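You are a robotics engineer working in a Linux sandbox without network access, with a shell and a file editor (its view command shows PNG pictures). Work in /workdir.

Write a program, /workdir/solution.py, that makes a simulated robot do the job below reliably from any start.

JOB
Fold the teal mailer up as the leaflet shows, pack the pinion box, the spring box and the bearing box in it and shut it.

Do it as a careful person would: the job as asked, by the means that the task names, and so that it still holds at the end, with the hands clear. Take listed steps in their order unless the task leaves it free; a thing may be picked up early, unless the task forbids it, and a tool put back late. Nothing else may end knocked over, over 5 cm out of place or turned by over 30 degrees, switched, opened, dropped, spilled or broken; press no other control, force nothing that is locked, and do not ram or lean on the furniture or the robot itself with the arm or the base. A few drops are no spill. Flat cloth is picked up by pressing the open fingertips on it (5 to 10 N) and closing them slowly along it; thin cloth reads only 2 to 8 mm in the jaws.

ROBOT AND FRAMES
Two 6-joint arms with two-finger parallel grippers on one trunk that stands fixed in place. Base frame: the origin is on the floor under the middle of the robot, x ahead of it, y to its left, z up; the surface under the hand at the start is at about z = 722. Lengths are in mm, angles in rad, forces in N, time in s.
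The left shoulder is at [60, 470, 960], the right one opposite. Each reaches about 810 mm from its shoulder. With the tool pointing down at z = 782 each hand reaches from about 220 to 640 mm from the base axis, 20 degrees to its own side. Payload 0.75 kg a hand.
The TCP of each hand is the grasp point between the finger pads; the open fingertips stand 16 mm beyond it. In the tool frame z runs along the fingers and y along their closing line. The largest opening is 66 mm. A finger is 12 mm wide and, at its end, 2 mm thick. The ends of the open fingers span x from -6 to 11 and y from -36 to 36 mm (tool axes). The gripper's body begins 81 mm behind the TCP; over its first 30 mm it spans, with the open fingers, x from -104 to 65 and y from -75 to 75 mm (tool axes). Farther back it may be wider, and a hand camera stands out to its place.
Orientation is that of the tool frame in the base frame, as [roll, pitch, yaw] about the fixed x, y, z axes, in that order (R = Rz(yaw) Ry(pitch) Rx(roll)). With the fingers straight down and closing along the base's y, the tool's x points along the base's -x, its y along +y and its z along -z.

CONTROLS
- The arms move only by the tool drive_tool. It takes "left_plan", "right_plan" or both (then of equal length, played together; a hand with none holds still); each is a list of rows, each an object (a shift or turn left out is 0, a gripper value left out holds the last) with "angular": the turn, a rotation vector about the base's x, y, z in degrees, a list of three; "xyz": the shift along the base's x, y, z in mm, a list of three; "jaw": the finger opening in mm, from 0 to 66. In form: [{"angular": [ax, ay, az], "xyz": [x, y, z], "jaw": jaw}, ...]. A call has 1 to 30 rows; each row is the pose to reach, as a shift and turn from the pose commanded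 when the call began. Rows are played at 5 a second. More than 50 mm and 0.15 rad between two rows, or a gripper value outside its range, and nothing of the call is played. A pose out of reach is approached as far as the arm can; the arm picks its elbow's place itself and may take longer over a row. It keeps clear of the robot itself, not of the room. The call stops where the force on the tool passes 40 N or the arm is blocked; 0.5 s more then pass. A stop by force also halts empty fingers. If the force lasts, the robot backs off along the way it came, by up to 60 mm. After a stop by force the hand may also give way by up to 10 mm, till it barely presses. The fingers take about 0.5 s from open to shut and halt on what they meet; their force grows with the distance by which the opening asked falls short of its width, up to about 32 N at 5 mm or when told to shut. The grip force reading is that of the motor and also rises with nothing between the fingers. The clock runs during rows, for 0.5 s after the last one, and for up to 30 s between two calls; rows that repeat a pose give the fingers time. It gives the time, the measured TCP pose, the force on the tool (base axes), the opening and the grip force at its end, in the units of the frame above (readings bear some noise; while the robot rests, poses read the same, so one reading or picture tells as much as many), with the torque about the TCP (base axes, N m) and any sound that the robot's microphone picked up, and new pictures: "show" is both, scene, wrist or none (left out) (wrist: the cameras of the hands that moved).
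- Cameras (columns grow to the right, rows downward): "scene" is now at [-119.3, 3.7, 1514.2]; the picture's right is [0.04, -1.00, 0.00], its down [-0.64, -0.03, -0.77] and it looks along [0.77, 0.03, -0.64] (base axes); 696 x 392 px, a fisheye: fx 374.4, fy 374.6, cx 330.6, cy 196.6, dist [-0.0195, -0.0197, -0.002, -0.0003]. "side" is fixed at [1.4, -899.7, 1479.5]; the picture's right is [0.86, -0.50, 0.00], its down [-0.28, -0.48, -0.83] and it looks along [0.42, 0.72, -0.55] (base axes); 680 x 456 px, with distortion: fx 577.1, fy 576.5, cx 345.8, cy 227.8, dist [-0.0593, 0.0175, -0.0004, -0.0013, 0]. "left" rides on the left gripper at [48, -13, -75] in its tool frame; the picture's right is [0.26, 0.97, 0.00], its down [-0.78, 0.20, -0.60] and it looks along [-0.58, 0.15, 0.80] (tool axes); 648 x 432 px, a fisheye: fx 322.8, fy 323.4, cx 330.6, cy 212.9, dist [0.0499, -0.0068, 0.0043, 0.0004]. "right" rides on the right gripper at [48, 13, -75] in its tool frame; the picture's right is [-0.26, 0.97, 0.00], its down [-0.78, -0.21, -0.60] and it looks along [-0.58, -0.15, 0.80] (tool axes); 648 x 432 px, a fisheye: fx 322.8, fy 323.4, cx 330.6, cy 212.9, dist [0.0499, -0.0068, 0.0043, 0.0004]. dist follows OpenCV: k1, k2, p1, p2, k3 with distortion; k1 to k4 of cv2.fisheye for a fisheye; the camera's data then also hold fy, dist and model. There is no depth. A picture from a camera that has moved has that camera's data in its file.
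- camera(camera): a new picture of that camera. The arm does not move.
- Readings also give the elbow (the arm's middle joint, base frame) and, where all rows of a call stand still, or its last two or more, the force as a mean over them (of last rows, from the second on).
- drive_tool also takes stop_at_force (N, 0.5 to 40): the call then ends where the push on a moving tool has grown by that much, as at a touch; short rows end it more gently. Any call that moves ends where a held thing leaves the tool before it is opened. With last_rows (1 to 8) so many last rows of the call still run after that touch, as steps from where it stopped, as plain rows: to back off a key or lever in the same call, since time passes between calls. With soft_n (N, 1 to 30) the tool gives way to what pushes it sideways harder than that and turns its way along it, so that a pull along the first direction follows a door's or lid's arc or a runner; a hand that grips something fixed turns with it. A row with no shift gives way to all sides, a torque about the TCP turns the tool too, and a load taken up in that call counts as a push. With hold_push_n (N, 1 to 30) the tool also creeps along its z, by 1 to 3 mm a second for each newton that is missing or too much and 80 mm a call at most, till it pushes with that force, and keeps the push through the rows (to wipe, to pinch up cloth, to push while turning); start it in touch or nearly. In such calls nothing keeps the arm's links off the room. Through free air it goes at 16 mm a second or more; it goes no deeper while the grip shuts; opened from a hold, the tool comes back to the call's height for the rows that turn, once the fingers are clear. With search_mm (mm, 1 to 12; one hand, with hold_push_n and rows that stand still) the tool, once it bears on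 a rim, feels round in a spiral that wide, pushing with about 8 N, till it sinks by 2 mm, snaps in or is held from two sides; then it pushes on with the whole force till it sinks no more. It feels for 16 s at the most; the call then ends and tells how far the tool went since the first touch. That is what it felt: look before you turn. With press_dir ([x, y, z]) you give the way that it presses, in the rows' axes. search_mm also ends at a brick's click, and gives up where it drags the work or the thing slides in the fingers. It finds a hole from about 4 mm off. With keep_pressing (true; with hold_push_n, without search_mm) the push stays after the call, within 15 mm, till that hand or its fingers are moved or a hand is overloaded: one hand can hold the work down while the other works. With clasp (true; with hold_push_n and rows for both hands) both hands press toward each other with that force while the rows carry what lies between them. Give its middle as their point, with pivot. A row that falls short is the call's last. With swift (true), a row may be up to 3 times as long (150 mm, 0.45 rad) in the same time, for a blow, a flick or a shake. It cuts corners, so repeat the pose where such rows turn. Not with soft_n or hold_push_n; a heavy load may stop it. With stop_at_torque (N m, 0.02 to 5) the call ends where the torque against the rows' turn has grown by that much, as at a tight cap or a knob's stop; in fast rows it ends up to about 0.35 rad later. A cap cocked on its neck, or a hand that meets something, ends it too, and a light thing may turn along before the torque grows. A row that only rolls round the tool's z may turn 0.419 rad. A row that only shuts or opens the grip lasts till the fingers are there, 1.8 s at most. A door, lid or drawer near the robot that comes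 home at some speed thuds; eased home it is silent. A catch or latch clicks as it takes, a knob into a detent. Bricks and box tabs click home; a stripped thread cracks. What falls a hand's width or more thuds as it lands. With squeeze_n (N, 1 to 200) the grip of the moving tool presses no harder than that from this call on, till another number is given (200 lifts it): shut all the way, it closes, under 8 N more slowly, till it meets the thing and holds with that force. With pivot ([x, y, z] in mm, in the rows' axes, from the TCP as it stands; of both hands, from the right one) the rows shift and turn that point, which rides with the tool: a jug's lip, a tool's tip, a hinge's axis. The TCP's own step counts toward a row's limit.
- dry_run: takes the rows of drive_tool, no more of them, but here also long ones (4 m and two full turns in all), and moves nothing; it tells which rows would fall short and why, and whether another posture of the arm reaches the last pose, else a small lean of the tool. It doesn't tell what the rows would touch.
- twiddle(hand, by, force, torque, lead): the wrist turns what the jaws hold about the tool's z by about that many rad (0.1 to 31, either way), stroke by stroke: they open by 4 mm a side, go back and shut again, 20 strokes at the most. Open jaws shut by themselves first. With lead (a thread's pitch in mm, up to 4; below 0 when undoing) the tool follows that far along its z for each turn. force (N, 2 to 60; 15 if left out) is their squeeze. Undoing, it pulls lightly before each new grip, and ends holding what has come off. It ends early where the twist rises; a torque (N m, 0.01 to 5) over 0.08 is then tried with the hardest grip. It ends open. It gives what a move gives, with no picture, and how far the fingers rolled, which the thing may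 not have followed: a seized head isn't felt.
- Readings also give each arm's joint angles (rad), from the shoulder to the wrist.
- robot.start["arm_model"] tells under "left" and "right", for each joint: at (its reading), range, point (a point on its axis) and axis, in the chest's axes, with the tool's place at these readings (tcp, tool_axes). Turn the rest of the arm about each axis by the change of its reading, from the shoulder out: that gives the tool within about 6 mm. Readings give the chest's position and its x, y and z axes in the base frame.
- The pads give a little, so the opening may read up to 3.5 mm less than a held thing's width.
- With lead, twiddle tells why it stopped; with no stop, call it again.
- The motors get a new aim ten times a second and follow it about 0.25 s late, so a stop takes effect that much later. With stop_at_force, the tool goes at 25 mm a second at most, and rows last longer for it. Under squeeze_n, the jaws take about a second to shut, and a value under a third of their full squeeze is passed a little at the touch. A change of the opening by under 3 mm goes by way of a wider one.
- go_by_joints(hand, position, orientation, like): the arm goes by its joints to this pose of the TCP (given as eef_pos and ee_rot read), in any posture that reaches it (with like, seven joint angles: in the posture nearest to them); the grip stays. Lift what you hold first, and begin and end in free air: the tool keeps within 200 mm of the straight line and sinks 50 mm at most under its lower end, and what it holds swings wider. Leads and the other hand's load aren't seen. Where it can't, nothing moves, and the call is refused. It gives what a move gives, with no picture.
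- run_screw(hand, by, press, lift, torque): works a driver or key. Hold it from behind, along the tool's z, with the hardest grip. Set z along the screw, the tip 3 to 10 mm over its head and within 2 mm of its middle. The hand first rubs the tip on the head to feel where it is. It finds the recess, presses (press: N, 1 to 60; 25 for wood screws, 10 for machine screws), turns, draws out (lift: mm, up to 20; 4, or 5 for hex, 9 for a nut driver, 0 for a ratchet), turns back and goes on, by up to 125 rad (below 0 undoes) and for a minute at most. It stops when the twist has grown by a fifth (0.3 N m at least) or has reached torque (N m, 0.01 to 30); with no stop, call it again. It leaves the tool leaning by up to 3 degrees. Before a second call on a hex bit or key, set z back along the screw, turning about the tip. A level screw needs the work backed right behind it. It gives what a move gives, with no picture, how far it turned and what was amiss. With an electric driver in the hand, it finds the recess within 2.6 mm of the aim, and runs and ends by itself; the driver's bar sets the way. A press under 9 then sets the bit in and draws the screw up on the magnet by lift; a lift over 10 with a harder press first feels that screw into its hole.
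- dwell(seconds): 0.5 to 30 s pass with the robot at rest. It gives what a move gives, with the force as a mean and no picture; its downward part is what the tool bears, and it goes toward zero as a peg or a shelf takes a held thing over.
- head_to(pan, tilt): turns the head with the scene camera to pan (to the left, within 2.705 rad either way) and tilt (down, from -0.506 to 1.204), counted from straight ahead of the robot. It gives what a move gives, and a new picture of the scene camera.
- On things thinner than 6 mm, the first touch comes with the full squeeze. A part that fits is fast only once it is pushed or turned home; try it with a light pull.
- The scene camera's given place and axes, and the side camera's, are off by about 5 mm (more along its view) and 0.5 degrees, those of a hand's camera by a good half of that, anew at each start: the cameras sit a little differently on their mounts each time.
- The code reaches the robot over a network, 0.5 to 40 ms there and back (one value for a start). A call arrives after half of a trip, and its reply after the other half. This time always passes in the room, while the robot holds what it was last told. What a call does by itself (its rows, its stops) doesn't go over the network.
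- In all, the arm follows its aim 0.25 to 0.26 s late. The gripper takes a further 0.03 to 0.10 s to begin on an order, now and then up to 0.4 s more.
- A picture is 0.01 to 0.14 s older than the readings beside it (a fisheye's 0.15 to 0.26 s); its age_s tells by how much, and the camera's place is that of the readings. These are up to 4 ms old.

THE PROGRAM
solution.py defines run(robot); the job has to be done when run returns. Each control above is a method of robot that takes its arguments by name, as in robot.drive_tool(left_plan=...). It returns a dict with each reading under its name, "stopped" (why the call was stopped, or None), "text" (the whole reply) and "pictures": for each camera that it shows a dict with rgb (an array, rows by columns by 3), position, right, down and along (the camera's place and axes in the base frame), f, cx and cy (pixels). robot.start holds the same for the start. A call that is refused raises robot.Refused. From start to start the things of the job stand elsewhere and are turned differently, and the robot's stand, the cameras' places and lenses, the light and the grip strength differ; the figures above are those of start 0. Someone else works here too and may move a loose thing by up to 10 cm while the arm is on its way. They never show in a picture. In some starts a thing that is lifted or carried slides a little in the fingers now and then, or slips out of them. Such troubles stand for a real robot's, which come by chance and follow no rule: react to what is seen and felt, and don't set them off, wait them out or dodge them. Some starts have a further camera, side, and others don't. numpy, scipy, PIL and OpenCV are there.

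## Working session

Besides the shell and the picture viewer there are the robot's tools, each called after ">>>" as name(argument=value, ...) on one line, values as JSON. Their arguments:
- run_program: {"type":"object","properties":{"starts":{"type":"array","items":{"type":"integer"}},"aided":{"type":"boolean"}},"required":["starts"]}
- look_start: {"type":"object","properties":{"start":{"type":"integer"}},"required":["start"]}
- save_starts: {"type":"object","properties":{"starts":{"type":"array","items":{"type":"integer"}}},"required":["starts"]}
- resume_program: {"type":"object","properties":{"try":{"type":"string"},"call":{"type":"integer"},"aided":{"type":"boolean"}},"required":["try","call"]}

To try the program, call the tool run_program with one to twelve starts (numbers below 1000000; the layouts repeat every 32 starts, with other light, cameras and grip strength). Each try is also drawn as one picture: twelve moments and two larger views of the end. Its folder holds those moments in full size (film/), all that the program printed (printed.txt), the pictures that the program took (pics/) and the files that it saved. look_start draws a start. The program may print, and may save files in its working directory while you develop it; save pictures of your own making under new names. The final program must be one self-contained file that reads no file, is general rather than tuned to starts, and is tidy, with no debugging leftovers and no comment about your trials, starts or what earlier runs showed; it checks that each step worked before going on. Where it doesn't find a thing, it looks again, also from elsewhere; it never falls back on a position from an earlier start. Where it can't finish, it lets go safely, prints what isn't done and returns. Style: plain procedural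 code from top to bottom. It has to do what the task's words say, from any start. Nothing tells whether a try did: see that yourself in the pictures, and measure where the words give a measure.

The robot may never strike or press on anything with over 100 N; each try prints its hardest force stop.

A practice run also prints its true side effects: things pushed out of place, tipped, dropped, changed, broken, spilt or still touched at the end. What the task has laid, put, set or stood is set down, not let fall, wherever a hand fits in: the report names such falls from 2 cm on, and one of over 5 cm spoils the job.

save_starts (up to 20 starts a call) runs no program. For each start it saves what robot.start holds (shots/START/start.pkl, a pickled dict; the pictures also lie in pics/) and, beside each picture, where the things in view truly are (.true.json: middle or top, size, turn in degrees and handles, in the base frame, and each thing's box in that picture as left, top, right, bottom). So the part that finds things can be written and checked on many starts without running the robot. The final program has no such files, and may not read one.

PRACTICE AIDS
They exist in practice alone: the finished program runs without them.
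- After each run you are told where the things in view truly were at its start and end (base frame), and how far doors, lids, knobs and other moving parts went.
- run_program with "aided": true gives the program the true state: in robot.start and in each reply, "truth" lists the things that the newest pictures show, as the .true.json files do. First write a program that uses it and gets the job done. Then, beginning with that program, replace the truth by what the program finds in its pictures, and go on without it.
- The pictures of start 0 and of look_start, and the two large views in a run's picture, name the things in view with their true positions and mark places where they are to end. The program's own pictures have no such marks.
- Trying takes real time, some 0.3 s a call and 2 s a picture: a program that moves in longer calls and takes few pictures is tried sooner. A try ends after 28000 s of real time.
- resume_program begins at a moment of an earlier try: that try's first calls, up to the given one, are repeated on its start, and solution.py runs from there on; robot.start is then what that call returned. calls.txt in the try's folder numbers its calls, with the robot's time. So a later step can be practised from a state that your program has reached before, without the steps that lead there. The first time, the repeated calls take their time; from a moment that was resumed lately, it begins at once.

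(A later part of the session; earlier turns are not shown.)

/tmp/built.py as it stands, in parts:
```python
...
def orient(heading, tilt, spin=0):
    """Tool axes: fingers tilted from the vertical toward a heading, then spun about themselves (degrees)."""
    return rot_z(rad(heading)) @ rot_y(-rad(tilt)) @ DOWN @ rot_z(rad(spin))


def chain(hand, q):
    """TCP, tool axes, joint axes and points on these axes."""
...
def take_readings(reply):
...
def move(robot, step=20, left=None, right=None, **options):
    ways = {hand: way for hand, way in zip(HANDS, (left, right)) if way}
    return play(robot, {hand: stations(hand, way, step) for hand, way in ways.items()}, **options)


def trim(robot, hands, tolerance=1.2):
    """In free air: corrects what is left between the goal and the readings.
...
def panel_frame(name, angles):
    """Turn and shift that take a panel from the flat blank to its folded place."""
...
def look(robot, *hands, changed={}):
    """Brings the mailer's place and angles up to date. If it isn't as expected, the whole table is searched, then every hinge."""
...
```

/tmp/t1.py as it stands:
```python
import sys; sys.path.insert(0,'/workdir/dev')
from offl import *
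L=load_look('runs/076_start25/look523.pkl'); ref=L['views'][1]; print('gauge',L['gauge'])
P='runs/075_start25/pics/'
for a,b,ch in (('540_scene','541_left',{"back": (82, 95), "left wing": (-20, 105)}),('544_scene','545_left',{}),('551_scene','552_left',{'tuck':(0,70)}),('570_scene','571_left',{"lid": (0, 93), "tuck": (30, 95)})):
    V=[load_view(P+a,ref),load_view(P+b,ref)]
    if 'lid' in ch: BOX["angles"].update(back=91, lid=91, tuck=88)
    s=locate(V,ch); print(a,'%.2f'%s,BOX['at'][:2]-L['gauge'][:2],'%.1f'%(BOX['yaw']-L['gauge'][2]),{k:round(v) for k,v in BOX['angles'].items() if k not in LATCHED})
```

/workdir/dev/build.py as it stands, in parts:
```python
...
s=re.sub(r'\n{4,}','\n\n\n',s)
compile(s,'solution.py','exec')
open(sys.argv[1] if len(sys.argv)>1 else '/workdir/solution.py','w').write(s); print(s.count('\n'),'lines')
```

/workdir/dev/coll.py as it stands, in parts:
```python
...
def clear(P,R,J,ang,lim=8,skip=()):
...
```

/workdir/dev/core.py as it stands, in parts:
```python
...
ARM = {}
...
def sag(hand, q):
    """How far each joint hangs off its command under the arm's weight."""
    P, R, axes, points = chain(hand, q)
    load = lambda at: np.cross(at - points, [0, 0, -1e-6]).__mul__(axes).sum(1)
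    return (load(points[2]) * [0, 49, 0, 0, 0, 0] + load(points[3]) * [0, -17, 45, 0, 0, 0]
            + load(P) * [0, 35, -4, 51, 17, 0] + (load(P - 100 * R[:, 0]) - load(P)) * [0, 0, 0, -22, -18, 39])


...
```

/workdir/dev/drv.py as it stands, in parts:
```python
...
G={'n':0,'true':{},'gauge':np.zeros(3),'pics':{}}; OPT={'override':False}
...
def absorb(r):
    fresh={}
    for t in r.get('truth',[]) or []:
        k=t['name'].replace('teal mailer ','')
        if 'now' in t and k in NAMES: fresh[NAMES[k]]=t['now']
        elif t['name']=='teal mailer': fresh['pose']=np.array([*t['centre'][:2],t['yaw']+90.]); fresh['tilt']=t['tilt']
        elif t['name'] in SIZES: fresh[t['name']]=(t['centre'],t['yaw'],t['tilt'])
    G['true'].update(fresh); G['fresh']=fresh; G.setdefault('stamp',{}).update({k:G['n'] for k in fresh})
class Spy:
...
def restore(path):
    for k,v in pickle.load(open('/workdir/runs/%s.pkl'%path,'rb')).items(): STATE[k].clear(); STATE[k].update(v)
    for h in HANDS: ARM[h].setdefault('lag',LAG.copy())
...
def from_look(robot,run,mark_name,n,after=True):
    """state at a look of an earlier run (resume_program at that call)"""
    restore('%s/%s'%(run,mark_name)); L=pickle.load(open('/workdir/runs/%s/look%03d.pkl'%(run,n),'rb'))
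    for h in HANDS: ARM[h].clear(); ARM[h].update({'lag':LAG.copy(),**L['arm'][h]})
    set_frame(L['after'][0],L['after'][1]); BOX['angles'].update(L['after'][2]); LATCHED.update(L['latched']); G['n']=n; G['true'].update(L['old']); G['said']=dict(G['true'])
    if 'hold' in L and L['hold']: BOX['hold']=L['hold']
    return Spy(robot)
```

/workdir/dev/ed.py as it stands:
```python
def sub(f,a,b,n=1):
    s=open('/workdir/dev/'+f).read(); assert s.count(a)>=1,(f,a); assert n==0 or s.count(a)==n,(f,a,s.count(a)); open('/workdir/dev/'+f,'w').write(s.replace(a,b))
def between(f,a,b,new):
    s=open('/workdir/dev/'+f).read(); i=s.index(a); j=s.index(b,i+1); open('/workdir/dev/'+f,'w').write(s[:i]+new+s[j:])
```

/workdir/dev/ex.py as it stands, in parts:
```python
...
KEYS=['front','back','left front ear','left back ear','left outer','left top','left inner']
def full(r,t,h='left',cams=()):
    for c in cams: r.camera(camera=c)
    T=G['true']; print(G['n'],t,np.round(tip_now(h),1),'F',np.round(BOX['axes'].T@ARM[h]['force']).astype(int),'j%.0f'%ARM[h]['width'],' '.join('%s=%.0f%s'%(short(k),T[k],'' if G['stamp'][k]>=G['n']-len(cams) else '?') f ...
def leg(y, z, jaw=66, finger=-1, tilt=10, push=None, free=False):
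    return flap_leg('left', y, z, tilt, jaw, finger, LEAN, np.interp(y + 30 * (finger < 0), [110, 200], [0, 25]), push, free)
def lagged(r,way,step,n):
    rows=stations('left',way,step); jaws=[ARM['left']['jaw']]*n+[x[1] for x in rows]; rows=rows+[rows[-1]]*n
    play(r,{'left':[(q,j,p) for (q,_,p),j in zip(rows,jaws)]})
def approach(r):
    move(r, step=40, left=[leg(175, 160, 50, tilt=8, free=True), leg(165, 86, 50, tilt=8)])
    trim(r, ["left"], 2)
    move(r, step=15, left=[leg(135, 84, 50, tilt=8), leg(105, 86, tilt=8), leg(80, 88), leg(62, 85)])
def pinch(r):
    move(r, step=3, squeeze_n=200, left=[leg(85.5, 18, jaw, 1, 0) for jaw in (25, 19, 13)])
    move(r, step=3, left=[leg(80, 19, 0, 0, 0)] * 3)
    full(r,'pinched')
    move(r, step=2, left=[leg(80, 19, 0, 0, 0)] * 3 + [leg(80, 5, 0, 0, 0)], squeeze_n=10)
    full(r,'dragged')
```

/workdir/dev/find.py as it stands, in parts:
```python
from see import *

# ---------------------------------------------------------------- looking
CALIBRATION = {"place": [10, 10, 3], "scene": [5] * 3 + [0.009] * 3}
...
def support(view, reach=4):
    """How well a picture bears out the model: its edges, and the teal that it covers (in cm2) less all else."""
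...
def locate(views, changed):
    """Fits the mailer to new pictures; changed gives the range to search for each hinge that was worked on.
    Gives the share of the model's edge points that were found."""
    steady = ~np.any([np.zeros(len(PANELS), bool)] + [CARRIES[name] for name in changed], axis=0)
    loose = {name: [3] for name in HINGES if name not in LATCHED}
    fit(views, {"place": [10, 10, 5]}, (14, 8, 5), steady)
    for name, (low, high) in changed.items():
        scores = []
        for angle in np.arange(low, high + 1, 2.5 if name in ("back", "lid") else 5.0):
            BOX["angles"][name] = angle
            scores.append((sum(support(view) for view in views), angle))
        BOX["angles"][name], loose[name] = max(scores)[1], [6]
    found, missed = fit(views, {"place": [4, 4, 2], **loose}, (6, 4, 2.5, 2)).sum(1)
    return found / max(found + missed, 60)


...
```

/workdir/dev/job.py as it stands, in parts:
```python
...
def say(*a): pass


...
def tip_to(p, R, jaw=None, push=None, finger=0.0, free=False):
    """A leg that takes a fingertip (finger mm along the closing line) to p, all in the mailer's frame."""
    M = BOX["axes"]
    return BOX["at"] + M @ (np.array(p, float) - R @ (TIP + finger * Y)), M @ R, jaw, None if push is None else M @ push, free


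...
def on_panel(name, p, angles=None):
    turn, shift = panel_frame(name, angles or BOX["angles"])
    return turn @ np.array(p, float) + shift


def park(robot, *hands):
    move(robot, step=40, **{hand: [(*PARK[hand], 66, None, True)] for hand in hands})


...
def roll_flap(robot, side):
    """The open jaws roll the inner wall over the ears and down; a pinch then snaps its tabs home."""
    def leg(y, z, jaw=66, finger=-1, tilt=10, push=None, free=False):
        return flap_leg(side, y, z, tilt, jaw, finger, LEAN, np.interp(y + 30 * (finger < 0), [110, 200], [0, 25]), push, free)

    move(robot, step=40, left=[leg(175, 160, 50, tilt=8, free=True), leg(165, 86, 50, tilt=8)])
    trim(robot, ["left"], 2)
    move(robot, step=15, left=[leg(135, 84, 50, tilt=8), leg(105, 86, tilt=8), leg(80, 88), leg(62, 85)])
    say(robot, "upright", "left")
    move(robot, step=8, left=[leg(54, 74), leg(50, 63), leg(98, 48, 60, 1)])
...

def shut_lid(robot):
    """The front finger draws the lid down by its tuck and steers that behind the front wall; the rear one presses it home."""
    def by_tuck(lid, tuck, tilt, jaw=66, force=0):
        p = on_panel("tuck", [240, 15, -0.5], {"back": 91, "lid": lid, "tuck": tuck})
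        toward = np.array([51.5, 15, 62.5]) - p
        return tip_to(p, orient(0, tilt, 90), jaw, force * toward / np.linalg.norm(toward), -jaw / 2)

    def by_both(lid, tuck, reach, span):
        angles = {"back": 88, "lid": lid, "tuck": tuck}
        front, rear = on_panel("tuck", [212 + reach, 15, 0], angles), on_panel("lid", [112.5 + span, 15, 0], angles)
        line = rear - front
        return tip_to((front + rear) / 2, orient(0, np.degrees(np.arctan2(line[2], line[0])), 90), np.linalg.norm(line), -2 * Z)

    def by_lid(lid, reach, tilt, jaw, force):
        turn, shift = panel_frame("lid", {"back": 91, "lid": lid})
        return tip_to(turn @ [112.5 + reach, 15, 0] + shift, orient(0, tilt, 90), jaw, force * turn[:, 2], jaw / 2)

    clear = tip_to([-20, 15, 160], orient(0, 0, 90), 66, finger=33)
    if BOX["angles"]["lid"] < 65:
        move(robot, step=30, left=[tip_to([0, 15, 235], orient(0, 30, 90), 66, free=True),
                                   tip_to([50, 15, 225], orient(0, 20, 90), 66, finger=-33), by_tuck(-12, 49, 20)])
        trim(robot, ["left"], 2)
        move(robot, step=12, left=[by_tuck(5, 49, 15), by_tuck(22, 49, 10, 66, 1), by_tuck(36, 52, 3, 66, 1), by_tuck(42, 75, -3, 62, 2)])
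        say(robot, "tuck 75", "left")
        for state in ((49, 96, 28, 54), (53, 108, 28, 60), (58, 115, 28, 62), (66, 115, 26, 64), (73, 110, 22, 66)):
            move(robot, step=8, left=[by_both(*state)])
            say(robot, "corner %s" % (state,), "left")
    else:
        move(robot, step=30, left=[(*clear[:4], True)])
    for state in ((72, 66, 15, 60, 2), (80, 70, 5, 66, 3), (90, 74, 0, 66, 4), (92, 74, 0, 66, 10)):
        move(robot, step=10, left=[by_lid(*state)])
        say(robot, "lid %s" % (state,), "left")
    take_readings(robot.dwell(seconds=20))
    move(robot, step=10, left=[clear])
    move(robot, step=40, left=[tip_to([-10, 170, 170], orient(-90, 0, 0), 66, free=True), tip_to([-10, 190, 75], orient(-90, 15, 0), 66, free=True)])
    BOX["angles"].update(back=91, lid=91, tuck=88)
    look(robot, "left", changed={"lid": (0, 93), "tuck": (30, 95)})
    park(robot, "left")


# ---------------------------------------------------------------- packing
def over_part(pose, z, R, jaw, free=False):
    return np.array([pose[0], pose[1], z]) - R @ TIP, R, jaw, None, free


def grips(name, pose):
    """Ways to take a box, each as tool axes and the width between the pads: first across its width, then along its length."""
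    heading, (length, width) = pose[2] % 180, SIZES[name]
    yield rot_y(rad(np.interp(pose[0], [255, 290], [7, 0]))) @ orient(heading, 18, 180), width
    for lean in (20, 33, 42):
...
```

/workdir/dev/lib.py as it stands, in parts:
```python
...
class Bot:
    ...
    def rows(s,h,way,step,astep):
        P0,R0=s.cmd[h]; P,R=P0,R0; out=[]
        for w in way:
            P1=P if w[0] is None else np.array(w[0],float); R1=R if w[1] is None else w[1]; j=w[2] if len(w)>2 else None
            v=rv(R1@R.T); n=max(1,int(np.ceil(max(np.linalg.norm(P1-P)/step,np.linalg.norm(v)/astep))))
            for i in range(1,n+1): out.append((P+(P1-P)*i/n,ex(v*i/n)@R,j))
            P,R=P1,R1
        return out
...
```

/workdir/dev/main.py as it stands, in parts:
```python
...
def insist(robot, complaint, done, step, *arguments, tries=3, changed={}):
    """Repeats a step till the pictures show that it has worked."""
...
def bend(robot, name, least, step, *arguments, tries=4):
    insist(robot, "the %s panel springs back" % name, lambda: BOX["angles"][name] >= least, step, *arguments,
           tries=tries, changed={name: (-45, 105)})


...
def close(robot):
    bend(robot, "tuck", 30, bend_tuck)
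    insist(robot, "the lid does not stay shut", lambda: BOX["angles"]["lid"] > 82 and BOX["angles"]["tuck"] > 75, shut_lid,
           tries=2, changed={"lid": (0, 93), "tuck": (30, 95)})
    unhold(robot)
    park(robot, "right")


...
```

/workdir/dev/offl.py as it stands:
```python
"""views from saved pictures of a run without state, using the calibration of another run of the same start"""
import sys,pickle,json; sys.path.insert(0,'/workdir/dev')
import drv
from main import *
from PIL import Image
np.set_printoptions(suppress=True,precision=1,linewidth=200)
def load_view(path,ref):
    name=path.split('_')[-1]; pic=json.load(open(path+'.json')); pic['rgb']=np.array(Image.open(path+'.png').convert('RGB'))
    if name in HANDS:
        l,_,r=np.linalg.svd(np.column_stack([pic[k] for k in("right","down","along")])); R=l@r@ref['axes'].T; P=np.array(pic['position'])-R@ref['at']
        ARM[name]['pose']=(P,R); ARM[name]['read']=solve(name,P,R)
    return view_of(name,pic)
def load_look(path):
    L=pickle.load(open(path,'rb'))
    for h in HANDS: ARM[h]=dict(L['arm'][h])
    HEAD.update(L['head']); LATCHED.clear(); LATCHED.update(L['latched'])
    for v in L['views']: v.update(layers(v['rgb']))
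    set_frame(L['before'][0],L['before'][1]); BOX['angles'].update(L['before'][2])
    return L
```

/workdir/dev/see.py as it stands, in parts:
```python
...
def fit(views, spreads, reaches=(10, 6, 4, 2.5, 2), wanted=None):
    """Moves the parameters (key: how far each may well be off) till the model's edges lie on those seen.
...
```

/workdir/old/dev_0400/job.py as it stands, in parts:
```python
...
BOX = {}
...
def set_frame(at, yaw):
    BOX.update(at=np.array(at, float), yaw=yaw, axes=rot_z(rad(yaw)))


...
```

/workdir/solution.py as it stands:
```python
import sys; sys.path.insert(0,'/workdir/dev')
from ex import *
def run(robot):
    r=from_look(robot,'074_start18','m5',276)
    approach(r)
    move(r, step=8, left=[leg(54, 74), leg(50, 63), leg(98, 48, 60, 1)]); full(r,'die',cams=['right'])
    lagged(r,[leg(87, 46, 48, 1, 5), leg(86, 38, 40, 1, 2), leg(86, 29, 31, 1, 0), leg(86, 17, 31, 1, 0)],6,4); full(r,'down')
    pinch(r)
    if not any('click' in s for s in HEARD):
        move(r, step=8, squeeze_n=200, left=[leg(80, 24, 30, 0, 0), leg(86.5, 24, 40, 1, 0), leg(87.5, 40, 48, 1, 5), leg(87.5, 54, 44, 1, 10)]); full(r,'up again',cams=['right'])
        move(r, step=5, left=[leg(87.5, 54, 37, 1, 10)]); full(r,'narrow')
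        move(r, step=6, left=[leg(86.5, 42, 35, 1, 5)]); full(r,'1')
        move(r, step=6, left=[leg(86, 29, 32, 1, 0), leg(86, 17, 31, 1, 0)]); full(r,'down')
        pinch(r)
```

>>> resume_program(try="074_start18", call=276, aided=true)

```text
start 18: the program ran to its end; ended at 468 s after 12 calls; force stops 0; side effects: mailer is still touched; mailer left side is still touched; mailer left inner is still touched; picture: runs/079_start18/film.png
truly, at the start (base frame, mm): teal mailer middle [306.0, 141.0, 723.0], turned -98.0 degrees; pinion box middle [403.0, -162.0, 734.0], turned -89.0 degrees; teal mailer inside top [310.0, 140.0, 725.0], turned -98.0 degrees; spring box middle [483.0, -162.0, 734.0], turned -89.0 degrees; bearing box middle [561.0, -161.0, 734.0], turned -89.0 degrees; teal mailer back wall middle [387.0, 129.0, 723.0], turned to -0.0 degrees (shut 90.0, open 0.0); teal mailer left back ear middle [399.0, 231.0, 723.0], turned to 0.0 degrees (shut 90.0, open 0.0); teal mailer lid middle [466.0, 118.0, 723.0], turned to -0.0 degrees (shut 90.0, open 0.0); teal mailer left lid wing middle [479.0, 212.0, 723.0], turned to 0.0 degrees (shut 90.0, open 0.0); teal mailer right back ear middle [371.0, 28.0, 723.0], turned to 0.0 degrees (shut 90.0, open 0.0); teal mailer left outer wall middle [321.0, 253.0, 723.0], turned to -0.0 degrees (shut 90.0, open 0.0); teal mailer right lid wing middle [454.0, 25.0, 723.0], turned to 0.0 degrees (shut 90.0, open 0.0); teal mailer left wall top middle [326.0, 287.0, 723.0], turned to -0.0 degrees (shut 90.0, open 0.0); order tray middle [483.0, -162.0, 728.0], turned -89.0 degrees; teal mailer tuck flap middle [542.0, 108.0, 723.0], turned to -0.0 degrees (shut 90.0, open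 0.0); teal mailer right outer wall middle [290.0, 28.0, 723.0], turned to -0.0 degrees (shut 90.0, open 0.0)
truly, at the end (base frame, mm): teal mailer middle [396.0, 108.0, 723.0], turned -90.0 degrees; pinion box middle [403.0, -162.0, 734.0], turned -89.0 degrees; teal mailer inside top [400.0, 108.0, 725.0], turned -90.0 degrees; spring box middle [483.0, -162.0, 734.0], turned -89.0 degrees; bearing box middle [561.0, -161.0, 734.0], turned -89.0 degrees; teal mailer left front ear middle [366.0, 188.0, 753.0], turned to 89.5 degrees (shut 90.0, open 0.0); teal mailer left outer wall middle [396.0, 191.0, 754.0], turned to 90.0 degrees (shut 90.0, open 0.0); teal mailer left inner wall middle [396.0, 185.0, 756.0], turned to 98.6 degrees (shut 90.0, open 0.0); teal mailer left wall top middle [396.0, 188.0, 785.0], turned to 81.8 degrees (shut 90.0, open 0.0); teal mailer left back ear middle [425.0, 188.0, 752.0], turned to 89.5 degrees (shut 90.0, open 0.0); teal mailer right outer wall middle [397.0, -6.0, 724.0], turned to 0.2 degrees (shut 90.0, open 0.0); teal mailer front wall middle [344.0, 108.0, 754.0], turned to 88.6 degrees (shut 90.0, open 0.0); teal mailer right front ear middle [333.0, 8.0, 752.0], turned to -31.6 degrees (shut 90.0, open 0.0); teal mailer back wall middle [447.0, 108.0, 754.0], turned to 91.0 degrees (shut 90.0, open 0.0); teal mailer right back ear middle [459.0, 9.0, 753.0], turned to -31.5 degrees (shut 90.0, open 0.0); teal mailer right wall top middle [397.0, -40.0, 724.0], turned to 0.0 degrees (shut 90.0, open 0.0)
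truly, parts that move: teal mailer back wall turns from 90 (shut) to 0 (open) degrees: -0 at the start, -0 to 92.4 on the way, 91 at the end; teal mailer left back ear turns from 90 (shut) to 0 (open) degrees: 0 at the start, 0 to 89.9 on the way, 89.5 at the end; teal mailer lid turns from 90 (shut) to 0 (open) degrees: -0 at the start, -3.6 to -0 on the way, -3.6 at the end; teal mailer left lid wing turns from 90 (shut) to 0 (open) degrees: 0 at the start, -0.2 to 0 on the way, -0.2 at the end; teal mailer right back ear turns from 90 (shut) to 0 (open) degrees: 0 at the start, -31.5 to 0 on the way, -31.5 at the end; teal mailer left outer wall turns from 90 (shut) to 0 (open) degrees: -0 at the start, -0 to 90.3 on the way, 90 at the end; teal mailer right lid wing turns from 90 (shut) to 0 (open) degrees: 0 at the start, -8.5 to 0 on the way, -8.5 at the end; teal mailer left wall top turns from 90 (shut) to 0 (open) degrees: -0 at the start, -0 to 98.9 on the way, 81.8 at the end
281 die [-9.9 68.4 57.5] F [-5  8  4] j60 front=89 back=91 LFE=90 LBE=90 LO=90 LT=66 LI=31
   NOTE 282 stopped in row 11 (left hand): the held thing left the tool; the commanded pose is now the measured one
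283 down [-11.7  71.   18.1] F [ 2 -3  4] j31 front=89 back=91 LFE=90 LBE=90 LO=90 LT=99 LI=56
   NOTE 284 stopped in row 3 (left hand): the held thing left the tool; the commanded pose is now the measured one
   NOTE 285 stopped in row 1 (left hand): the held thing left the tool; the commanded pose is now the measured one
   NOTE 287 heard: click
287 pinched [-10.8  80.7  18.2] F [ 6 -6  0] j8 front=89 back=91 LFE=90 LBE=90 LO=90 LT=80 LI=100
288 dragged [-8.5 80.2 10.5] F [-8  8 14] j9 front=89 back=91 LFE=90 LBE=90 LO=90 LT=82 LI=99
```

```bash
cd /workdir; python3 - <<'E'
s=open('dev/ex.py').read()
s=s.replace("rows=rows+[rows[-1]]*n","rows=rows+[rows[-1]]*n\n    if n<0: jaws=jaws[-n:]+[jaws[-1]]*-n")
open('dev/ex.py','w').write(s)
s=open('solution.py').read().replace(",6,4)",",6,-2)"); open('solution.py','w').write(s)
E
```

```text
(no output)
```

>>> resume_program(try="074_start18", call=276, aided=true)

```text
start 18: the program ran to its end; ended at 480 s after 19 calls; force stops 0; side effects: mailer is still touched; mailer left side is still touched; mailer left inner is still touched; picture: runs/080_start18/film.png
truly, at the start (base frame, mm): teal mailer middle [306.0, 141.0, 723.0], turned -98.0 degrees; pinion box middle [403.0, -162.0, 734.0], turned -89.0 degrees; teal mailer inside top [310.0, 140.0, 725.0], turned -98.0 degrees; spring box middle [483.0, -162.0, 734.0], turned -89.0 degrees; bearing box middle [561.0, -161.0, 734.0], turned -89.0 degrees; teal mailer back wall middle [387.0, 129.0, 723.0], turned to -0.0 degrees (shut 90.0, open 0.0); teal mailer left back ear middle [399.0, 231.0, 723.0], turned to 0.0 degrees (shut 90.0, open 0.0); teal mailer lid middle [466.0, 118.0, 723.0], turned to -0.0 degrees (shut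 90.0, open 0.0); teal mailer left lid wing middle [479.0, 212.0, 723.0], turned to 0.0 degrees (shut 90.0, open 0.0); teal mailer right back ear middle [371.0, 28.0, 723.0], turned to 0.0 degrees (shut 90.0, open 0.0); teal mailer left outer wall middle [321.0, 253.0, 723.0], turned to -0.0 degrees (shut 90.0, open 0.0); teal mailer right lid wing middle [454.0, 25.0, 723.0], turned to 0.0 degrees (shut 90.0, open 0.0); teal mailer left wall top middle [326.0, 287.0, 723.0], turned to -0.0 degrees (shut 90.0, open 0.0); order tray middle [483.0, -162.0, 728.0], turned -89.0 degrees; teal mailer tuck flap middle [542.0, 108.0, 723.0], turned to -0.0 degrees (shut 90.0, open 0.0); teal mailer right outer wall middle [290.0, 28.0, 723.0], turned to -0.0 degrees (shut 90.0, open 0.0)
truly, at the end (base frame, mm): teal mailer middle [397.0, 108.0, 723.0], turned -90.0 degrees; pinion box middle [403.0, -162.0, 734.0], turned -89.0 degrees; teal mailer inside top [401.0, 108.0, 725.0], turned -90.0 degrees; spring box middle [483.0, -162.0, 734.0], turned -89.0 degrees; bearing box middle [561.0, -161.0, 734.0], turned -89.0 degrees; teal mailer left front ear middle [367.0, 188.0, 753.0], turned to 89.8 degrees (shut 90.0, open 0.0); teal mailer left outer wall middle [397.0, 191.0, 754.0], turned to 90.3 degrees (shut 90.0, open 0.0); teal mailer left inner wall middle [397.0, 185.0, 757.0], turned to 112.0 degrees (shut 90.0, open 0.0); teal mailer left wall top middle [397.0, 188.0, 786.0], turned to 68.0 degrees (shut 90.0, open 0.0); teal mailer left back ear middle [425.0, 188.0, 752.0], turned to 89.7 degrees (shut 90.0, open 0.0); teal mailer right outer wall middle [398.0, -6.0, 724.0], turned to 0.7 degrees (shut 90.0, open 0.0); teal mailer front wall middle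 [345.0, 108.0, 754.0], turned to 88.0 degrees (shut 90.0, open 0.0); teal mailer back wall middle [448.0, 108.0, 754.0], turned to 91.0 degrees (shut 90.0, open 0.0); teal mailer right front ear middle [333.0, 9.0, 752.0], turned to -31.6 degrees (shut 90.0, open 0.0); teal mailer right back ear middle [460.0, 9.0, 753.0], turned to -31.5 degrees (shut 90.0, open 0.0); teal mailer right wall top middle [398.0, -40.0, 724.0], turned to -0.0 degrees (shut 90.0, open 0.0)
truly, parts that move: teal mailer back wall turns from 90 (shut) to 0 (open) degrees: -0 at the start, -0 to 92.4 on the way, 91 at the end; teal mailer left back ear turns from 90 (shut) to 0 (open) degrees: 0 at the start, 0 to 89.7 on the way, 89.7 at the end; teal mailer lid turns from 90 (shut) to 0 (open) degrees: -0 at the start, -3.6 to -0 on the way, -3.6 at the end; teal mailer left lid wing turns from 90 (shut) to 0 (open) degrees: 0 at the start, -0.2 to 0 on the way, -0.2 at the end; teal mailer right back ear turns from 90 (shut) to 0 (open) degrees: 0 at the start, -31.5 to 0 on the way, -31.5 at the end; teal mailer left outer wall turns from 90 (shut) to 0 (open) degrees: -0 at the start, -0 to 90.3 on the way, 90.3 at the end; teal mailer right lid wing turns from 90 (shut) to 0 (open) degrees: 0 at the start, -8.5 to 0 on the way, -8.5 at the end; teal mailer left wall top turns from 90 (shut) to 0 (open) degrees: -0 at the start, -0 to 73.7 on the way, 68 at the end
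281 die [-10.4  69.   57.4] F [-5  8  5] j60 front=89 back=91 LFE=90 LBE=90 LO=90 LT=67 LI=31
   NOTE 282 stopped in row 8 (left hand): the held thing left the tool; the commanded pose is now the measured one
283 down [-8.  71.2 23.8] F [3 0 5] j31 front=89 back=91 LFE=90 LBE=89 LO=89 LT=74 LI=79
   NOTE 284 stopped in row 3 (left hand): the held thing left the tool; the commanded pose is now the measured one
286 pinched [-10.9  81.2  18. ] F [ 3 -2  0] j8 front=88 back=91 LFE=90 LBE=90 LO=90 LT=69 LI=111
287 dragged [-8.9 81.  10.7] F [-6  6 15] j9 front=88 back=91 LFE=90 LBE=90 LO=90 LT=70 LI=110
289 up again [-13.6  69.4  52.5] F [ 6 -8 -6] j44 front=88 back=91 LFE=89 LBE=89 LO=84 LT=44 LI=72
290 narrow [-13.8  71.8  53.2] F [ 7 -7 -5] j37 front=88 back=91 LFE=89 LBE=89 LO=85 LT=45 LI=74
291 1 [-10.7  70.7  43.8] F [-5  8  4] j35 front=88 back=91 LFE=89 LBE=89 LO=87 LT=51 LI=82
292 down [-10.3  70.8  17.4] F [-2  5  5] j32 front=88 back=91 LFE=90 LBE=89 LO=88 LT=59 LI=98
294 pinched [-11.3  80.9  15.2] F [ 5 -6 -2] j8 front=88 back=91 LFE=90 LBE=90 LO=90 LT=66 LI=114
295 dragged [-9.3 80.6  9.9] F [-4  3 14] j9 front=88 back=91 LFE=90 LBE=90 LO=90 LT=68 LI=112
```

```bash
cd /workdir; cp solution.py /tmp/expB.py; cat > solution.py <<'E'
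import sys; sys.path.insert(0,'/workdir/dev')
from ex import *
def run(robot):
    r=from_look(robot,'074_start18','m5',276)
    approach(r)
    move(r, step=8, left=[leg(54, 74), leg(51, 62), leg(87.5, 54, 33, 1)]); full(r,'die',cams=['right'])
    move(r, step=6, left=[leg(86.5, 42, 32, 1, 5)]); full(r,'1')
    move(r, step=6, left=[leg(86, 29, 31, 1, 0), leg(86, 17, 31, 1, 0)]); full(r,'down')
    pinch(r)
E
```

```text
(no output)
```

>>> resume_program(try="074_start18", call=276, aided=true)

```text
start 18: the program ran to its end; ended at 467 s after 11 calls; force stops 0; side effects: mailer is still touched; mailer left side is still touched; mailer left inner is still touched; picture: runs/081_start18/film.png
truly, at the start (base frame, mm): teal mailer middle [306.0, 141.0, 723.0], turned -98.0 degrees; pinion box middle [403.0, -162.0, 734.0], turned -89.0 degrees; teal mailer inside top [310.0, 140.0, 725.0], turned -98.0 degrees; spring box middle [483.0, -162.0, 734.0], turned -89.0 degrees; bearing box middle [561.0, -161.0, 734.0], turned -89.0 degrees; teal mailer back wall middle [387.0, 129.0, 723.0], turned to -0.0 degrees (shut 90.0, open 0.0); teal mailer left back ear middle [399.0, 231.0, 723.0], turned to 0.0 degrees (shut 90.0, open 0.0); teal mailer lid middle [466.0, 118.0, 723.0], turned to -0.0 degrees (shut 90.0, open 0.0); teal mailer left lid wing middle [479.0, 212.0, 723.0], turned to 0.0 degrees (shut 90.0, open 0.0); teal mailer right back ear middle [371.0, 28.0, 723.0], turned to 0.0 degrees (shut 90.0, open 0.0); teal mailer left outer wall middle [321.0, 253.0, 723.0], turned to -0.0 degrees (shut 90.0, open 0.0); teal mailer right lid wing middle [454.0, 25.0, 723.0], turned to 0.0 degrees (shut 90.0, open 0.0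); teal mailer left wall top middle [326.0, 287.0, 723.0], turned to -0.0 degrees (shut 90.0, open 0.0); order tray middle [483.0, -162.0, 728.0], turned -89.0 degrees; teal mailer tuck flap middle [542.0, 108.0, 723.0], turned to -0.0 degrees (shut 90.0, open 0.0); teal mailer right outer wall middle [290.0, 28.0, 723.0], turned to -0.0 degrees (shut 90.0, open 0.0)
truly, at the end (base frame, mm): teal mailer middle [396.0, 109.0, 723.0], turned -90.0 degrees; pinion box middle [403.0, -162.0, 734.0], turned -89.0 degrees; teal mailer inside top [400.0, 109.0, 725.0], turned -90.0 degrees; spring box middle [483.0, -162.0, 734.0], turned -89.0 degrees; bearing box middle [561.0, -161.0, 734.0], turned -89.0 degrees; teal mailer left front ear middle [366.0, 188.0, 753.0], turned to 89.6 degrees (shut 90.0, open 0.0); teal mailer left outer wall middle [396.0, 192.0, 754.0], turned to 90.1 degrees (shut 90.0, open 0.0); teal mailer left inner wall middle [396.0, 185.0, 756.0], turned to 100.4 degrees (shut 90.0, open 0.0); teal mailer left wall top middle [396.0, 188.0, 785.0], turned to 79.9 degrees (shut 90.0, open 0.0); teal mailer left back ear middle [424.0, 189.0, 752.0], turned to 89.6 degrees (shut 90.0, open 0.0); teal mailer right outer wall middle [397.0, -5.0, 724.0], turned to 0.2 degrees (shut 90.0, open 0.0); teal mailer front wall middle [344.0, 108.0, 754.0], turned to 88.6 degrees (shut 90.0, open 0.0); teal mailer back wall middle [447.0, 109.0, 754.0], turned to 91.1 degrees (shut 90.0, open 0.0); teal mailer right front ear middle [332.0, 9.0, 752.0], turned to -31.6 degrees (shut 90.0, open 0.0); teal mailer right back ear middle [459.0, 10.0, 753.0], turned to -31.5 degrees (shut 90.0, open 0.0); teal mailer right wall top middle [397.0, -39.0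, 724.0], turned to 0.0 degrees (shut 90.0, open 0.0)
truly, parts that move: teal mailer back wall turns from 90 (shut) to 0 (open) degrees: -0 at the start, -0 to 92.4 on the way, 91.1 at the end; teal mailer left back ear turns from 90 (shut) to 0 (open) degrees: 0 at the start, 0 to 90.2 on the way, 89.6 at the end; teal mailer lid turns from 90 (shut) to 0 (open) degrees: -0 at the start, -3.6 to -0 on the way, -3.6 at the end; teal mailer left lid wing turns from 90 (shut) to 0 (open) degrees: 0 at the start, -0.2 to 0 on the way, -0.2 at the end; teal mailer right back ear turns from 90 (shut) to 0 (open) degrees: 0 at the start, -31.5 to 0 on the way, -31.5 at the end; teal mailer left outer wall turns from 90 (shut) to 0 (open) degrees: -0 at the start, -0 to 90.4 on the way, 90.1 at the end; teal mailer right lid wing turns from 90 (shut) to 0 (open) degrees: 0 at the start, -8.5 to 0 on the way, -8.5 at the end; teal mailer left wall top turns from 90 (shut) to 0 (open) degrees: -0 at the start, -0 to 98.5 on the way, 79.9 at the end
281 die [-8.6 70.9 60.8] F [-5  8  5] j33 front=89 back=91 LFE=90 LBE=90 LO=90 LT=70 LI=29
282 1 [-7.8 70.8 48.3] F [-6  8  5] j31 front=89 back=91 LFE=90 LBE=90 LO=90 LT=86 LI=39
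283 down [-7.8 70.7 21.2] F [-3  5  5] j32 front=89 back=91 LFE=90 LBE=90 LO=90 LT=98 LI=53
   NOTE 284 stopped in row 3 (left hand): the held thing left the tool; the commanded pose is now the measured one
286 pinched [-11.7  81.4  17.4] F [ 6 -5  0] j8 front=89 back=91 LFE=90 LBE=90 LO=90 LT=69 LI=111
   NOTE 287 heard: click
287 dragged [-10.2  81.1  10.3] F [-8  9 15] j9 front=89 back=91 LFE=90 LBE=90 LO=90 LT=80 LI=100
```

```bash
cd /workdir; cat > solution.py <<'E'
import sys; sys.path.insert(0,'/workdir/dev')
from ex import *
def run(robot):
    r=from_look(robot,'074_start18','m5',276)
    approach(r)
    move(r, step=8, left=[leg(54, 74), leg(50, 63), leg(98, 48, 60, 1)]); full(r,'die',cams=['right'])
    lagged(r,[leg(87, 46, 48, 1, 5), leg(86, 38, 40, 1, 2), leg(86, 29, 31, 1, 0), leg(86, 17, 31, 1, 0)],6,-2); full(r,'down')
    pinch(r)
    for jaw in (22,17):
        if any('click' in s for s in HEARD): break
        move(r, step=8, squeeze_n=200, left=[leg(80, 24, 30, 0, 0), leg(86.5, 24, 40, 1, 0), leg(87, 40, 48, 1, 10), leg(87, 50, 48, 1, 35)]); full(r,'up again',cams=['right'])
        move(r, step=5, left=[leg(86, 54, jaw+4, 1, 35)]); full(r,'narrow')
        for z,t,j in ((49,25,jaw+1),(44,15,jaw),(36,8,jaw),(26,0,jaw),(17,0,jaw)):
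            move(r, step=6, left=[leg(85.5, z, j, 1, t)]); full(r,'z%d'%z)
        move(r, step=3, left=[leg(80, 19, 0, 0, 0)] * 3); full(r,'pinched')
        move(r, step=2, left=[leg(80, 19, 0, 0, 0)] * 3 + [leg(80, 5, 0, 0, 0)], squeeze_n=10); full(r,'dragged')
    if not any('click' in s for s in HEARD):
        move(r, step=3, squeeze_n=200, left=[leg(85.5, 30, jaw, 1, 0) for jaw in (25, 19, 13)])
        move(r, step=2, left=[leg(80, 32, 0, 0, 0)] * 3 + [leg(80, 12, 0, 0, 0)], squeeze_n=16); full(r,'dragged hard')
E
```

```text
(no output)
```

>>> resume_program(try="074_start18", call=276, aided=true)

```text
start 18: the program ran to its end; ended at 464 s after 9 calls; force stops 0; side effects: mailer is still touched; mailer left side is still touched; mailer left inner is still touched; picture: runs/082_start18/film.png
truly, at the start (base frame, mm): teal mailer middle [306.0, 141.0, 723.0], turned -98.0 degrees; pinion box middle [403.0, -162.0, 734.0], turned -89.0 degrees; teal mailer inside top [310.0, 140.0, 725.0], turned -98.0 degrees; spring box middle [483.0, -162.0, 734.0], turned -89.0 degrees; bearing box middle [561.0, -161.0, 734.0], turned -89.0 degrees; teal mailer back wall middle [387.0, 129.0, 723.0], turned to -0.0 degrees (shut 90.0, open 0.0); teal mailer left back ear middle [399.0, 231.0, 723.0], turned to 0.0 degrees (shut 90.0, open 0.0); teal mailer lid middle [466.0, 118.0, 723.0], turned to -0.0 degrees (shut 90.0, open 0.0); teal mailer left lid wing middle [479.0, 212.0, 723.0], turned to 0.0 degrees (shut 90.0, open 0.0); teal mailer right back ear middle [371.0, 28.0, 723.0], turned to 0.0 degrees (shut 90.0, open 0.0); teal mailer left outer wall middle [321.0, 253.0, 723.0], turned to -0.0 degrees (shut 90.0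, open 0.0); teal mailer right lid wing middle [454.0, 25.0, 723.0], turned to 0.0 degrees (shut 90.0, open 0.0); teal mailer left wall top middle [326.0, 287.0, 723.0], turned to -0.0 degrees (shut 90.0, open 0.0); order tray middle [483.0, -162.0, 728.0], turned -89.0 degrees; teal mailer tuck flap middle [542.0, 108.0, 723.0], turned to -0.0 degrees (shut 90.0, open 0.0); teal mailer right outer wall middle [290.0, 28.0, 723.0], turned to -0.0 degrees (shut 90.0, open 0.0)
truly, at the end (base frame, mm): teal mailer middle [396.0, 108.0, 723.0], turned -90.0 degrees; pinion box middle [403.0, -162.0, 734.0], turned -89.0 degrees; teal mailer inside top [400.0, 108.0, 725.0], turned -90.0 degrees; spring box middle [483.0, -162.0, 734.0], turned -89.0 degrees; bearing box middle [561.0, -161.0, 734.0], turned -89.0 degrees; teal mailer left outer wall middle [395.0, 192.0, 754.0], turned to 90.0 degrees (shut 90.0, open 0.0); teal mailer left inner wall middle [395.0, 185.0, 756.0], turned to 99.5 degrees (shut 90.0, open 0.0); teal mailer left front ear middle [366.0, 188.0, 753.0], turned to 89.5 degrees (shut 90.0, open 0.0); teal mailer left wall top middle [395.0, 188.0, 785.0], turned to 80.8 degrees (shut 90.0, open 0.0); teal mailer left back ear middle [424.0, 189.0, 752.0], turned to 89.5 degrees (shut 90.0, open 0.0); teal mailer right outer wall middle [397.0, -6.0, 724.0], turned to 0.2 degrees (shut 90.0, open 0.0); teal mailer front wall middle [344.0, 108.0, 754.0], turned to 88.7 degrees (shut 90.0, open 0.0); teal mailer back wall middle [447.0, 109.0, 754.0], turned to 91.0 degrees (shut 90.0, open 0.0); teal mailer right front ear middle [332.0, 9.0, 752.0], turned to -31.6 degrees (shut 90.0, open 0.0); teal mailer right back ear middle [459.0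, 10.0, 753.0], turned to -31.5 degrees (shut 90.0, open 0.0); teal mailer right wall top middle [397.0, -40.0, 724.0], turned to 0.0 degrees (shut 90.0, open 0.0)
truly, parts that move: teal mailer back wall turns from 90 (shut) to 0 (open) degrees: -0 at the start, -0 to 92.4 on the way, 91 at the end; teal mailer left back ear turns from 90 (shut) to 0 (open) degrees: 0 at the start, 0 to 89.7 on the way, 89.5 at the end; teal mailer lid turns from 90 (shut) to 0 (open) degrees: -0 at the start, -3.6 to -0 on the way, -3.6 at the end; teal mailer left lid wing turns from 90 (shut) to 0 (open) degrees: 0 at the start, -0.2 to 0 on the way, -0.2 at the end; teal mailer right back ear turns from 90 (shut) to 0 (open) degrees: 0 at the start, -31.5 to 0 on the way, -31.5 at the end; teal mailer left outer wall turns from 90 (shut) to 0 (open) degrees: -0 at the start, -0 to 90.2 on the way, 90 at the end; teal mailer right lid wing turns from 90 (shut) to 0 (open) degrees: 0 at the start, -8.5 to 0 on the way, -8.5 at the end; teal mailer left wall top turns from 90 (shut) to 0 (open) degrees: -0 at the start, -0 to 97.5 on the way, 80.8 at the end
281 die [-9.9 68.5 57.2] F [-5  8  4] j60 front=89 back=91 LFE=90 LBE=90 LO=90 LT=67 LI=31
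282 down [-7.6 70.9 22.3] F [-5  7  5] j31 front=89 back=91 LFE=90 LBE=90 LO=90 LT=98 LI=55
284 pinched [-7.6 81.1 23.6] F [ 5 -4 -3] j8 front=89 back=91 LFE=90 LBE=90 LO=90 LT=70 LI=110
   NOTE 285 heard: click
285 dragged [-6.2 81.  14.6] F [-5  7 14] j9 front=89 back=91 LFE=90 LBE=90 LO=90 LT=81 LI=100
```

```bash
cd /workdir; python3 - <<'E'
import sys; sys.path.insert(0,'dev')
from ed import *
sub('job.py','leg(54, 74), leg(50, 63), leg(98, 48, 60, 1)]','leg(54, 74), leg(51, 62), leg(87.5, 54, 33, 1)]')
sub('job.py','leg(87, 46, 48, 1, 5), leg(86, 38, 40, 1, 2), leg(86, 29, 31, 1, 0)','leg(86.5, 42, 32, 1, 5), leg(86, 29, 31, 1, 0)')
sub('job.py','"""The open jaws roll the inner wall over the ears and down; a pinch then snaps its tabs home."""','"""The open jaws roll the inner wall over the ears; a stroke straight down creases the wall\'s top; a pinch snaps the tabs home."""')
between('find.py','    for name, (low, high) in changed.items():','    found, missed = fit(views, {"place": [4, 4, 2]','''    for name in changed:
        grids = {name: np.arange(changed[name][0], changed[name][1] + 1, 2.5 if name in ("back", "lid") else 5.0)}
        if name == "lid" and "tuck" in changed:
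            grids["tuck"] = np.arange(*changed["tuck"], 12.0)
        scores = []
        for angles in itertools.product(*grids.values()):
            BOX["angles"].update(zip(grids, angles))
            scores.append((sum(support(view) for view in views), angles))
        BOX["angles"].update(zip(grids, max(scores)[1]))
        loose[name] = [6]
''')
sub('find.py','from see import *\n','from see import *\nimport itertools\n')
E
cat dev/build.py; cat > /tmp/t2.py <<'E'
import sys,glob,time; sys.path.insert(0,'/workdir/dev')
from offl import *
exec(open('/tmp/t1.py').read().split('\n',2)[2].replace('(30, 95)','(16, 95)'))
for d in sorted(glob.glob('runs/07[046]_start*')):
    for f in sorted(glob.glob(d+'/look5*.pkl')+glob.glob(d+'/look6*.pkl'))[-1:]:
        L=load_look(f)
        if 'lid' not in L['changed']: continue
        t=time.time(); s=locate(L['views'],{"lid": (0, 93), "tuck": (16, 95)}); print(f,'%.2f'%s,round(BOX['angles']['lid']),round(BOX['angles']['tuck']),'%.1fs'%(time.time()-t))
E
python3 /tmp/t2.py
```

```text
"""joins the dev modules into one file, without the logging hooks"""
import re, sys
HEAD='''"""Folds the teal mailer, packs the three boxes in it and shuts it.

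The arms and cameras are first calibrated on the flat blank. A hinged model of the mailer is then fitted to the
pictures after every fold, and a fold is repeated till it has held. One hand holds the mailer down while the other
overfolds each panel, so that it springs back to the square.
"""
import cv2
import numpy as np
from scipy.spatial.transform import Rotation
'''
body=[]
for name in ('core','model','see','find','job','main'):
    s=open('/workdir/dev/%s.py'%name).read()
    s=re.sub(r'(?m)^(from \w+ import \*|import cv2|import numpy as np|from scipy.*)\n','',s)
    s=re.sub(r'(?m)^def (say|seen|spotted|calibrated)\(\*a\): pass\n','',s)
    s=re.sub(r'(?m)^ +(say|seen|spotted|calibrated)\(.*\)\n','',s)
    body.append(s.strip('\n'))
s=HEAD+'\n'+'\n\n\n'.join(body)+'\n'
s=s.replace('    share = fit(views + [scene], CALIBRATION, (25, 15, 8, 5, 3, 2, 2)).sum(1)','    fit(views + [scene], CALIBRATION, (25, 15, 8, 5, 3, 2, 2))')
s=re.sub(r'\n{4,}','\n\n\n',s)
compile(s,'solution.py','exec')
open(sys.argv[1] if len(sys.argv)>1 else '/workdir/solution.py','w').write(s); print(s.count('\n'),'lines')
gauge [-1.1  1.6  0.3]
540_scene 0.87 [387.5  97.3] 0.1 {'front': 89, 'back': 83, 'lid': 1, 'tuck': 2, 'left wing': 97, 'right wing': 97}
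544_scene 0.82 [387.5  96.8] -0.2 {'front': 89, 'back': 83, 'lid': 2, 'tuck': 2, 'left wing': 97, 'right wing': 97}
551_scene 0.92 [389.2  96.2] 0.8 {'front': 88, 'back': 84, 'lid': 3, 'tuck': 47, 'left wing': 97, 'right wing': 97}
570_scene 0.69 [388.6  97.1] 0.1 {'front': 87, 'back': 92, 'lid': 55, 'tuck': 34, 'left wing': 97, 'right wing': 97}
runs/070_start1/look574.pkl 0.79 88 83 6.5s
runs/070_start10/look616.pkl 0.82 87 82 7.8s
runs/070_start11/look524.pkl 0.73 88 82 7.2s
runs/070_start13/look539.pkl 0.66 88 83 6.9s
runs/070_start2/look589.pkl 0.77 87 82 7.3s
runs/070_start20/look606.pkl 0.74 87 82 6.4s
runs/070_start4/look557.pkl 0.77 87 82 5.5s
runs/070_start5/look549.pkl 0.74 88 82 5.2s
runs/070_start6/look599.pkl 0.73 88 82 4.7s
runs/070_start8/look527.pkl 0.77 88 81 4.7s
runs/074_start1/look543.pkl 0.74 87 82 4.9s
runs/074_start12/look571.pkl 0.71 87 82 6.0s
runs/074_start15/look559.pkl 0.74 87 83 4.9s
runs/074_start17/look550.pkl 0.72 87 83 5.0s
runs/074_start19/look570.pkl 0.73 88 81 5.8s
runs/074_start20/look596.pkl 0.70 86 83 5.5s
runs/074_start22/look558.pkl 0.79 88 82 6.7s
runs/074_start5/look544.pkl 0.77 87 82 6.5s
runs/076_start25/look551.pkl 0.73 89 83 5.8s
```

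```bash
cd /workdir; python3 - <<'E'
import sys; sys.path.insert(0,'dev')
from ed import *
sub('job.py','def shut_lid(robot):','''def push_tuck(robot):
    """On a lid that has sprung half open, the shut fingers push the tuck's end back to bend it anew."""
    def leg(share, away=0, lift=0, free=False):
        angles = {"back": 90, "lid": lid + (42 - lid) * share, "tuck": tuck + (110 - tuck) * share}
        return tip_to(on_panel("tuck", [266.5, 15, 1.5], angles) + [-6 - away, 0, lift - 10], orient(0, 0, 90), 0, free=free)

    lid, tuck = BOX["angles"]["lid"], BOX["angles"]["tuck"]
    move(robot, step=30, left=[leg(0, 16, 70, True), leg(0, 16)])
    trim(robot, ["left"], 2)
    move(robot, step=8, left=[leg(share) for share in (0, 0.25, 0.5, 0.75, 1)])
    say(robot, "tuck pushed", "left")
    take_readings(robot.dwell(seconds=5))
    move(robot, step=12, left=[leg(0.75), leg(0.5), leg(0.2, 16), leg(0, 16, 70)])
    look_at_lid(robot)


def look_at_lid(robot):
    move(robot, step=40, left=[tip_to([-10, 170, 170], orient(-90, 0, 0), 66, free=True), tip_to([-10, 190, 75], orient(-90, 15, 0), 66, free=True)])
    look(robot, "left", changed={"lid": (0, 93), "tuck": (16, 95)})
    park(robot, "left")


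def shut_lid(robot):''')
between('job.py','    clear = tip_to([-20, 15, 160]','# ---------------------------------------------------------------- packing','''    clear = tip_to([-20, 15, 160], orient(0, 0, 90), 66, finger=33)
    if BOX["angles"]["lid"] > 35 and BOX["angles"]["tuck"] < 52:
        push_tuck(robot)
    lid, tuck = max(BOX["angles"]["lid"], 2), max(BOX["angles"]["tuck"], 49)
    if lid < 60 or tuck < 72:
        def draw(angle, bend=0, force=0):
            return by_tuck(angle, tuck + bend, np.interp(angle, [-12, 36], [20, 3]), 66, force)

        low = max(36, lid + 3)
        move(robot, step=30, left=[tip_to([0, 15, 235], orient(0, 30, 90), 66, free=True),
                                   tip_to([50, 15, 225], orient(0, 20, 90), 66, finger=-33), draw(lid - 14)])
        trim(robot, ["left"], 2)
        move(robot, step=12, left=[draw(lid + 3), draw((lid + 3 + low) / 2, 0, 1), draw(low, 3, 1),
                                   by_tuck(max(42, lid - 4), min(tuck + 26, 88), -3, 62, 2)])
        say(robot, "tuck 75", "left")
        for state in ((49, 96, 28, 54), (53, 108, 28, 60), (58, 115, 28, 62), (66, 115, 26, 64), (73, 110, 22, 66)):
            move(robot, step=8, left=[by_both(*state)])
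            say(robot, "corner %s" % (state,), "left")
        move(robot, step=3, left=[by_lid(74, 66, 15, 60, 3)])
        say(robot, "released", "left")
    else:
        move(robot, step=30, left=[(*clear[:4], True), by_lid(min(lid, 80) - 10, 66, 15, 60, 0)])
    for state in ((80, 70, 5, 66, 3), (90, 74, 0, 66, 4), (92, 74, 0, 66, 10)):
        move(robot, step=10, left=[by_lid(*state)])
        say(robot, "lid %s" % (state,), "left")
    take_readings(robot.dwell(seconds=20))
    move(robot, step=10, left=[clear])
    BOX["angles"].update(back=91, lid=91, tuck=88)
    look_at_lid(robot)


''')
sub('main.py','''BOX["angles"]["lid"] > 82 and BOX["angles"]["tuck"] > 75, shut_lid,
           tries=2, changed={"lid": (0, 93), "tuck": (30, 95)})''','''BOX["angles"]["lid"] > 81 and BOX["angles"]["tuck"] > 65, shut_lid,
           changed={"lid": (0, 93), "tuck": (16, 95)})''')
sub('main.py','''    bend(robot, "tuck", 30, bend_tuck)
''','''    if BOX["angles"]["lid"] < 20:
        bend(robot, "tuck", 30, bend_tuck)
''')
sub('build.py',"import cv2\nimport numpy as np\nfrom scipy.spatial","import itertools\n\nimport cv2\nimport numpy as np\nfrom scipy.spatial")
sub('build.py',"import cv2|","import cv2|import itertools|")
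E
python3 dev/sim.py "[0,16,25,20]" 0 99 2>&1 | tail -8
cat > solution.py <<'E'
import sys; sys.path.insert(0,'/workdir/dev')
from ex import *
import ex, main
def run(robot):
    ex.KEYS[:]=['front','back','lid','tuck','left wing','right wing']
    restore('076_start25/m16'); r=Spy(robot); take_readings(robot.start); absorb(robot.start)
    set_frame((388.1,97.8),1.1); G['n']=529
    for h,arm in ARM.items(): arm.update(goal=arm['read'].copy(),command=chain(h,arm['read']-sag(h,arm['read']))[:2],sense=np.zeros(6),push=np.zeros(3),bias=np.zeros(6),jaw=arm['width'])
    full(r,'529',cams=('right','left','scene'))
    def by_lid(lid, reach, tilt, jaw, force):
        turn, shift = panel_frame("lid", {"back": 91, "lid": lid})
        return tip_to(turn @ [112.5 + reach, 15, 0] + shift, orient(0, tilt, 90), jaw, force * turn[:, 2], jaw / 2)
    if G['true']['tuck']>100:
        move(r, step=10, left=[by_lid(45, 66, 15, 60, 0)]); full(r,'sabotage')
    for state in ((72, 66, 15, 60, 2), (80, 70, 5, 66, 3), (90, 74, 0, 66, 4), (92, 74, 0, 66, 10)):
        move(r, step=10, left=[by_lid(*state)]); full(r,str(state))
    take_readings(r.dwell(seconds=20))
    move(r, step=10, left=[tip_to([-20, 15, 160], orient(0, 0, 90), 66, finger=33)])
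    BOX["angles"].update(back=91, lid=91, tuck=88)
    look_at_lid(r)
    insist(r, "lid", lambda: BOX["angles"]["lid"] > 81 and BOX["angles"]["tuck"] > 65, shut_lid, tries=2, changed={"lid": (0, 93), "tuck": (16, 95)})
E
```

```text
16 [7, 5] 2 lift_by_ear.l.deck=12 
  6 raise_flap.l.shirt=-17 
  14 turn_round.l.deck=14
25 [7, 5] 2 lift_by_ear.l.deck=13 
  11 lay_in.r.lim=8 
  14 turn_round.l.deck=14
20 [7, 5] 2 lift_by_ear.l.deck=13 
  14 turn_round.l.deck=14
```

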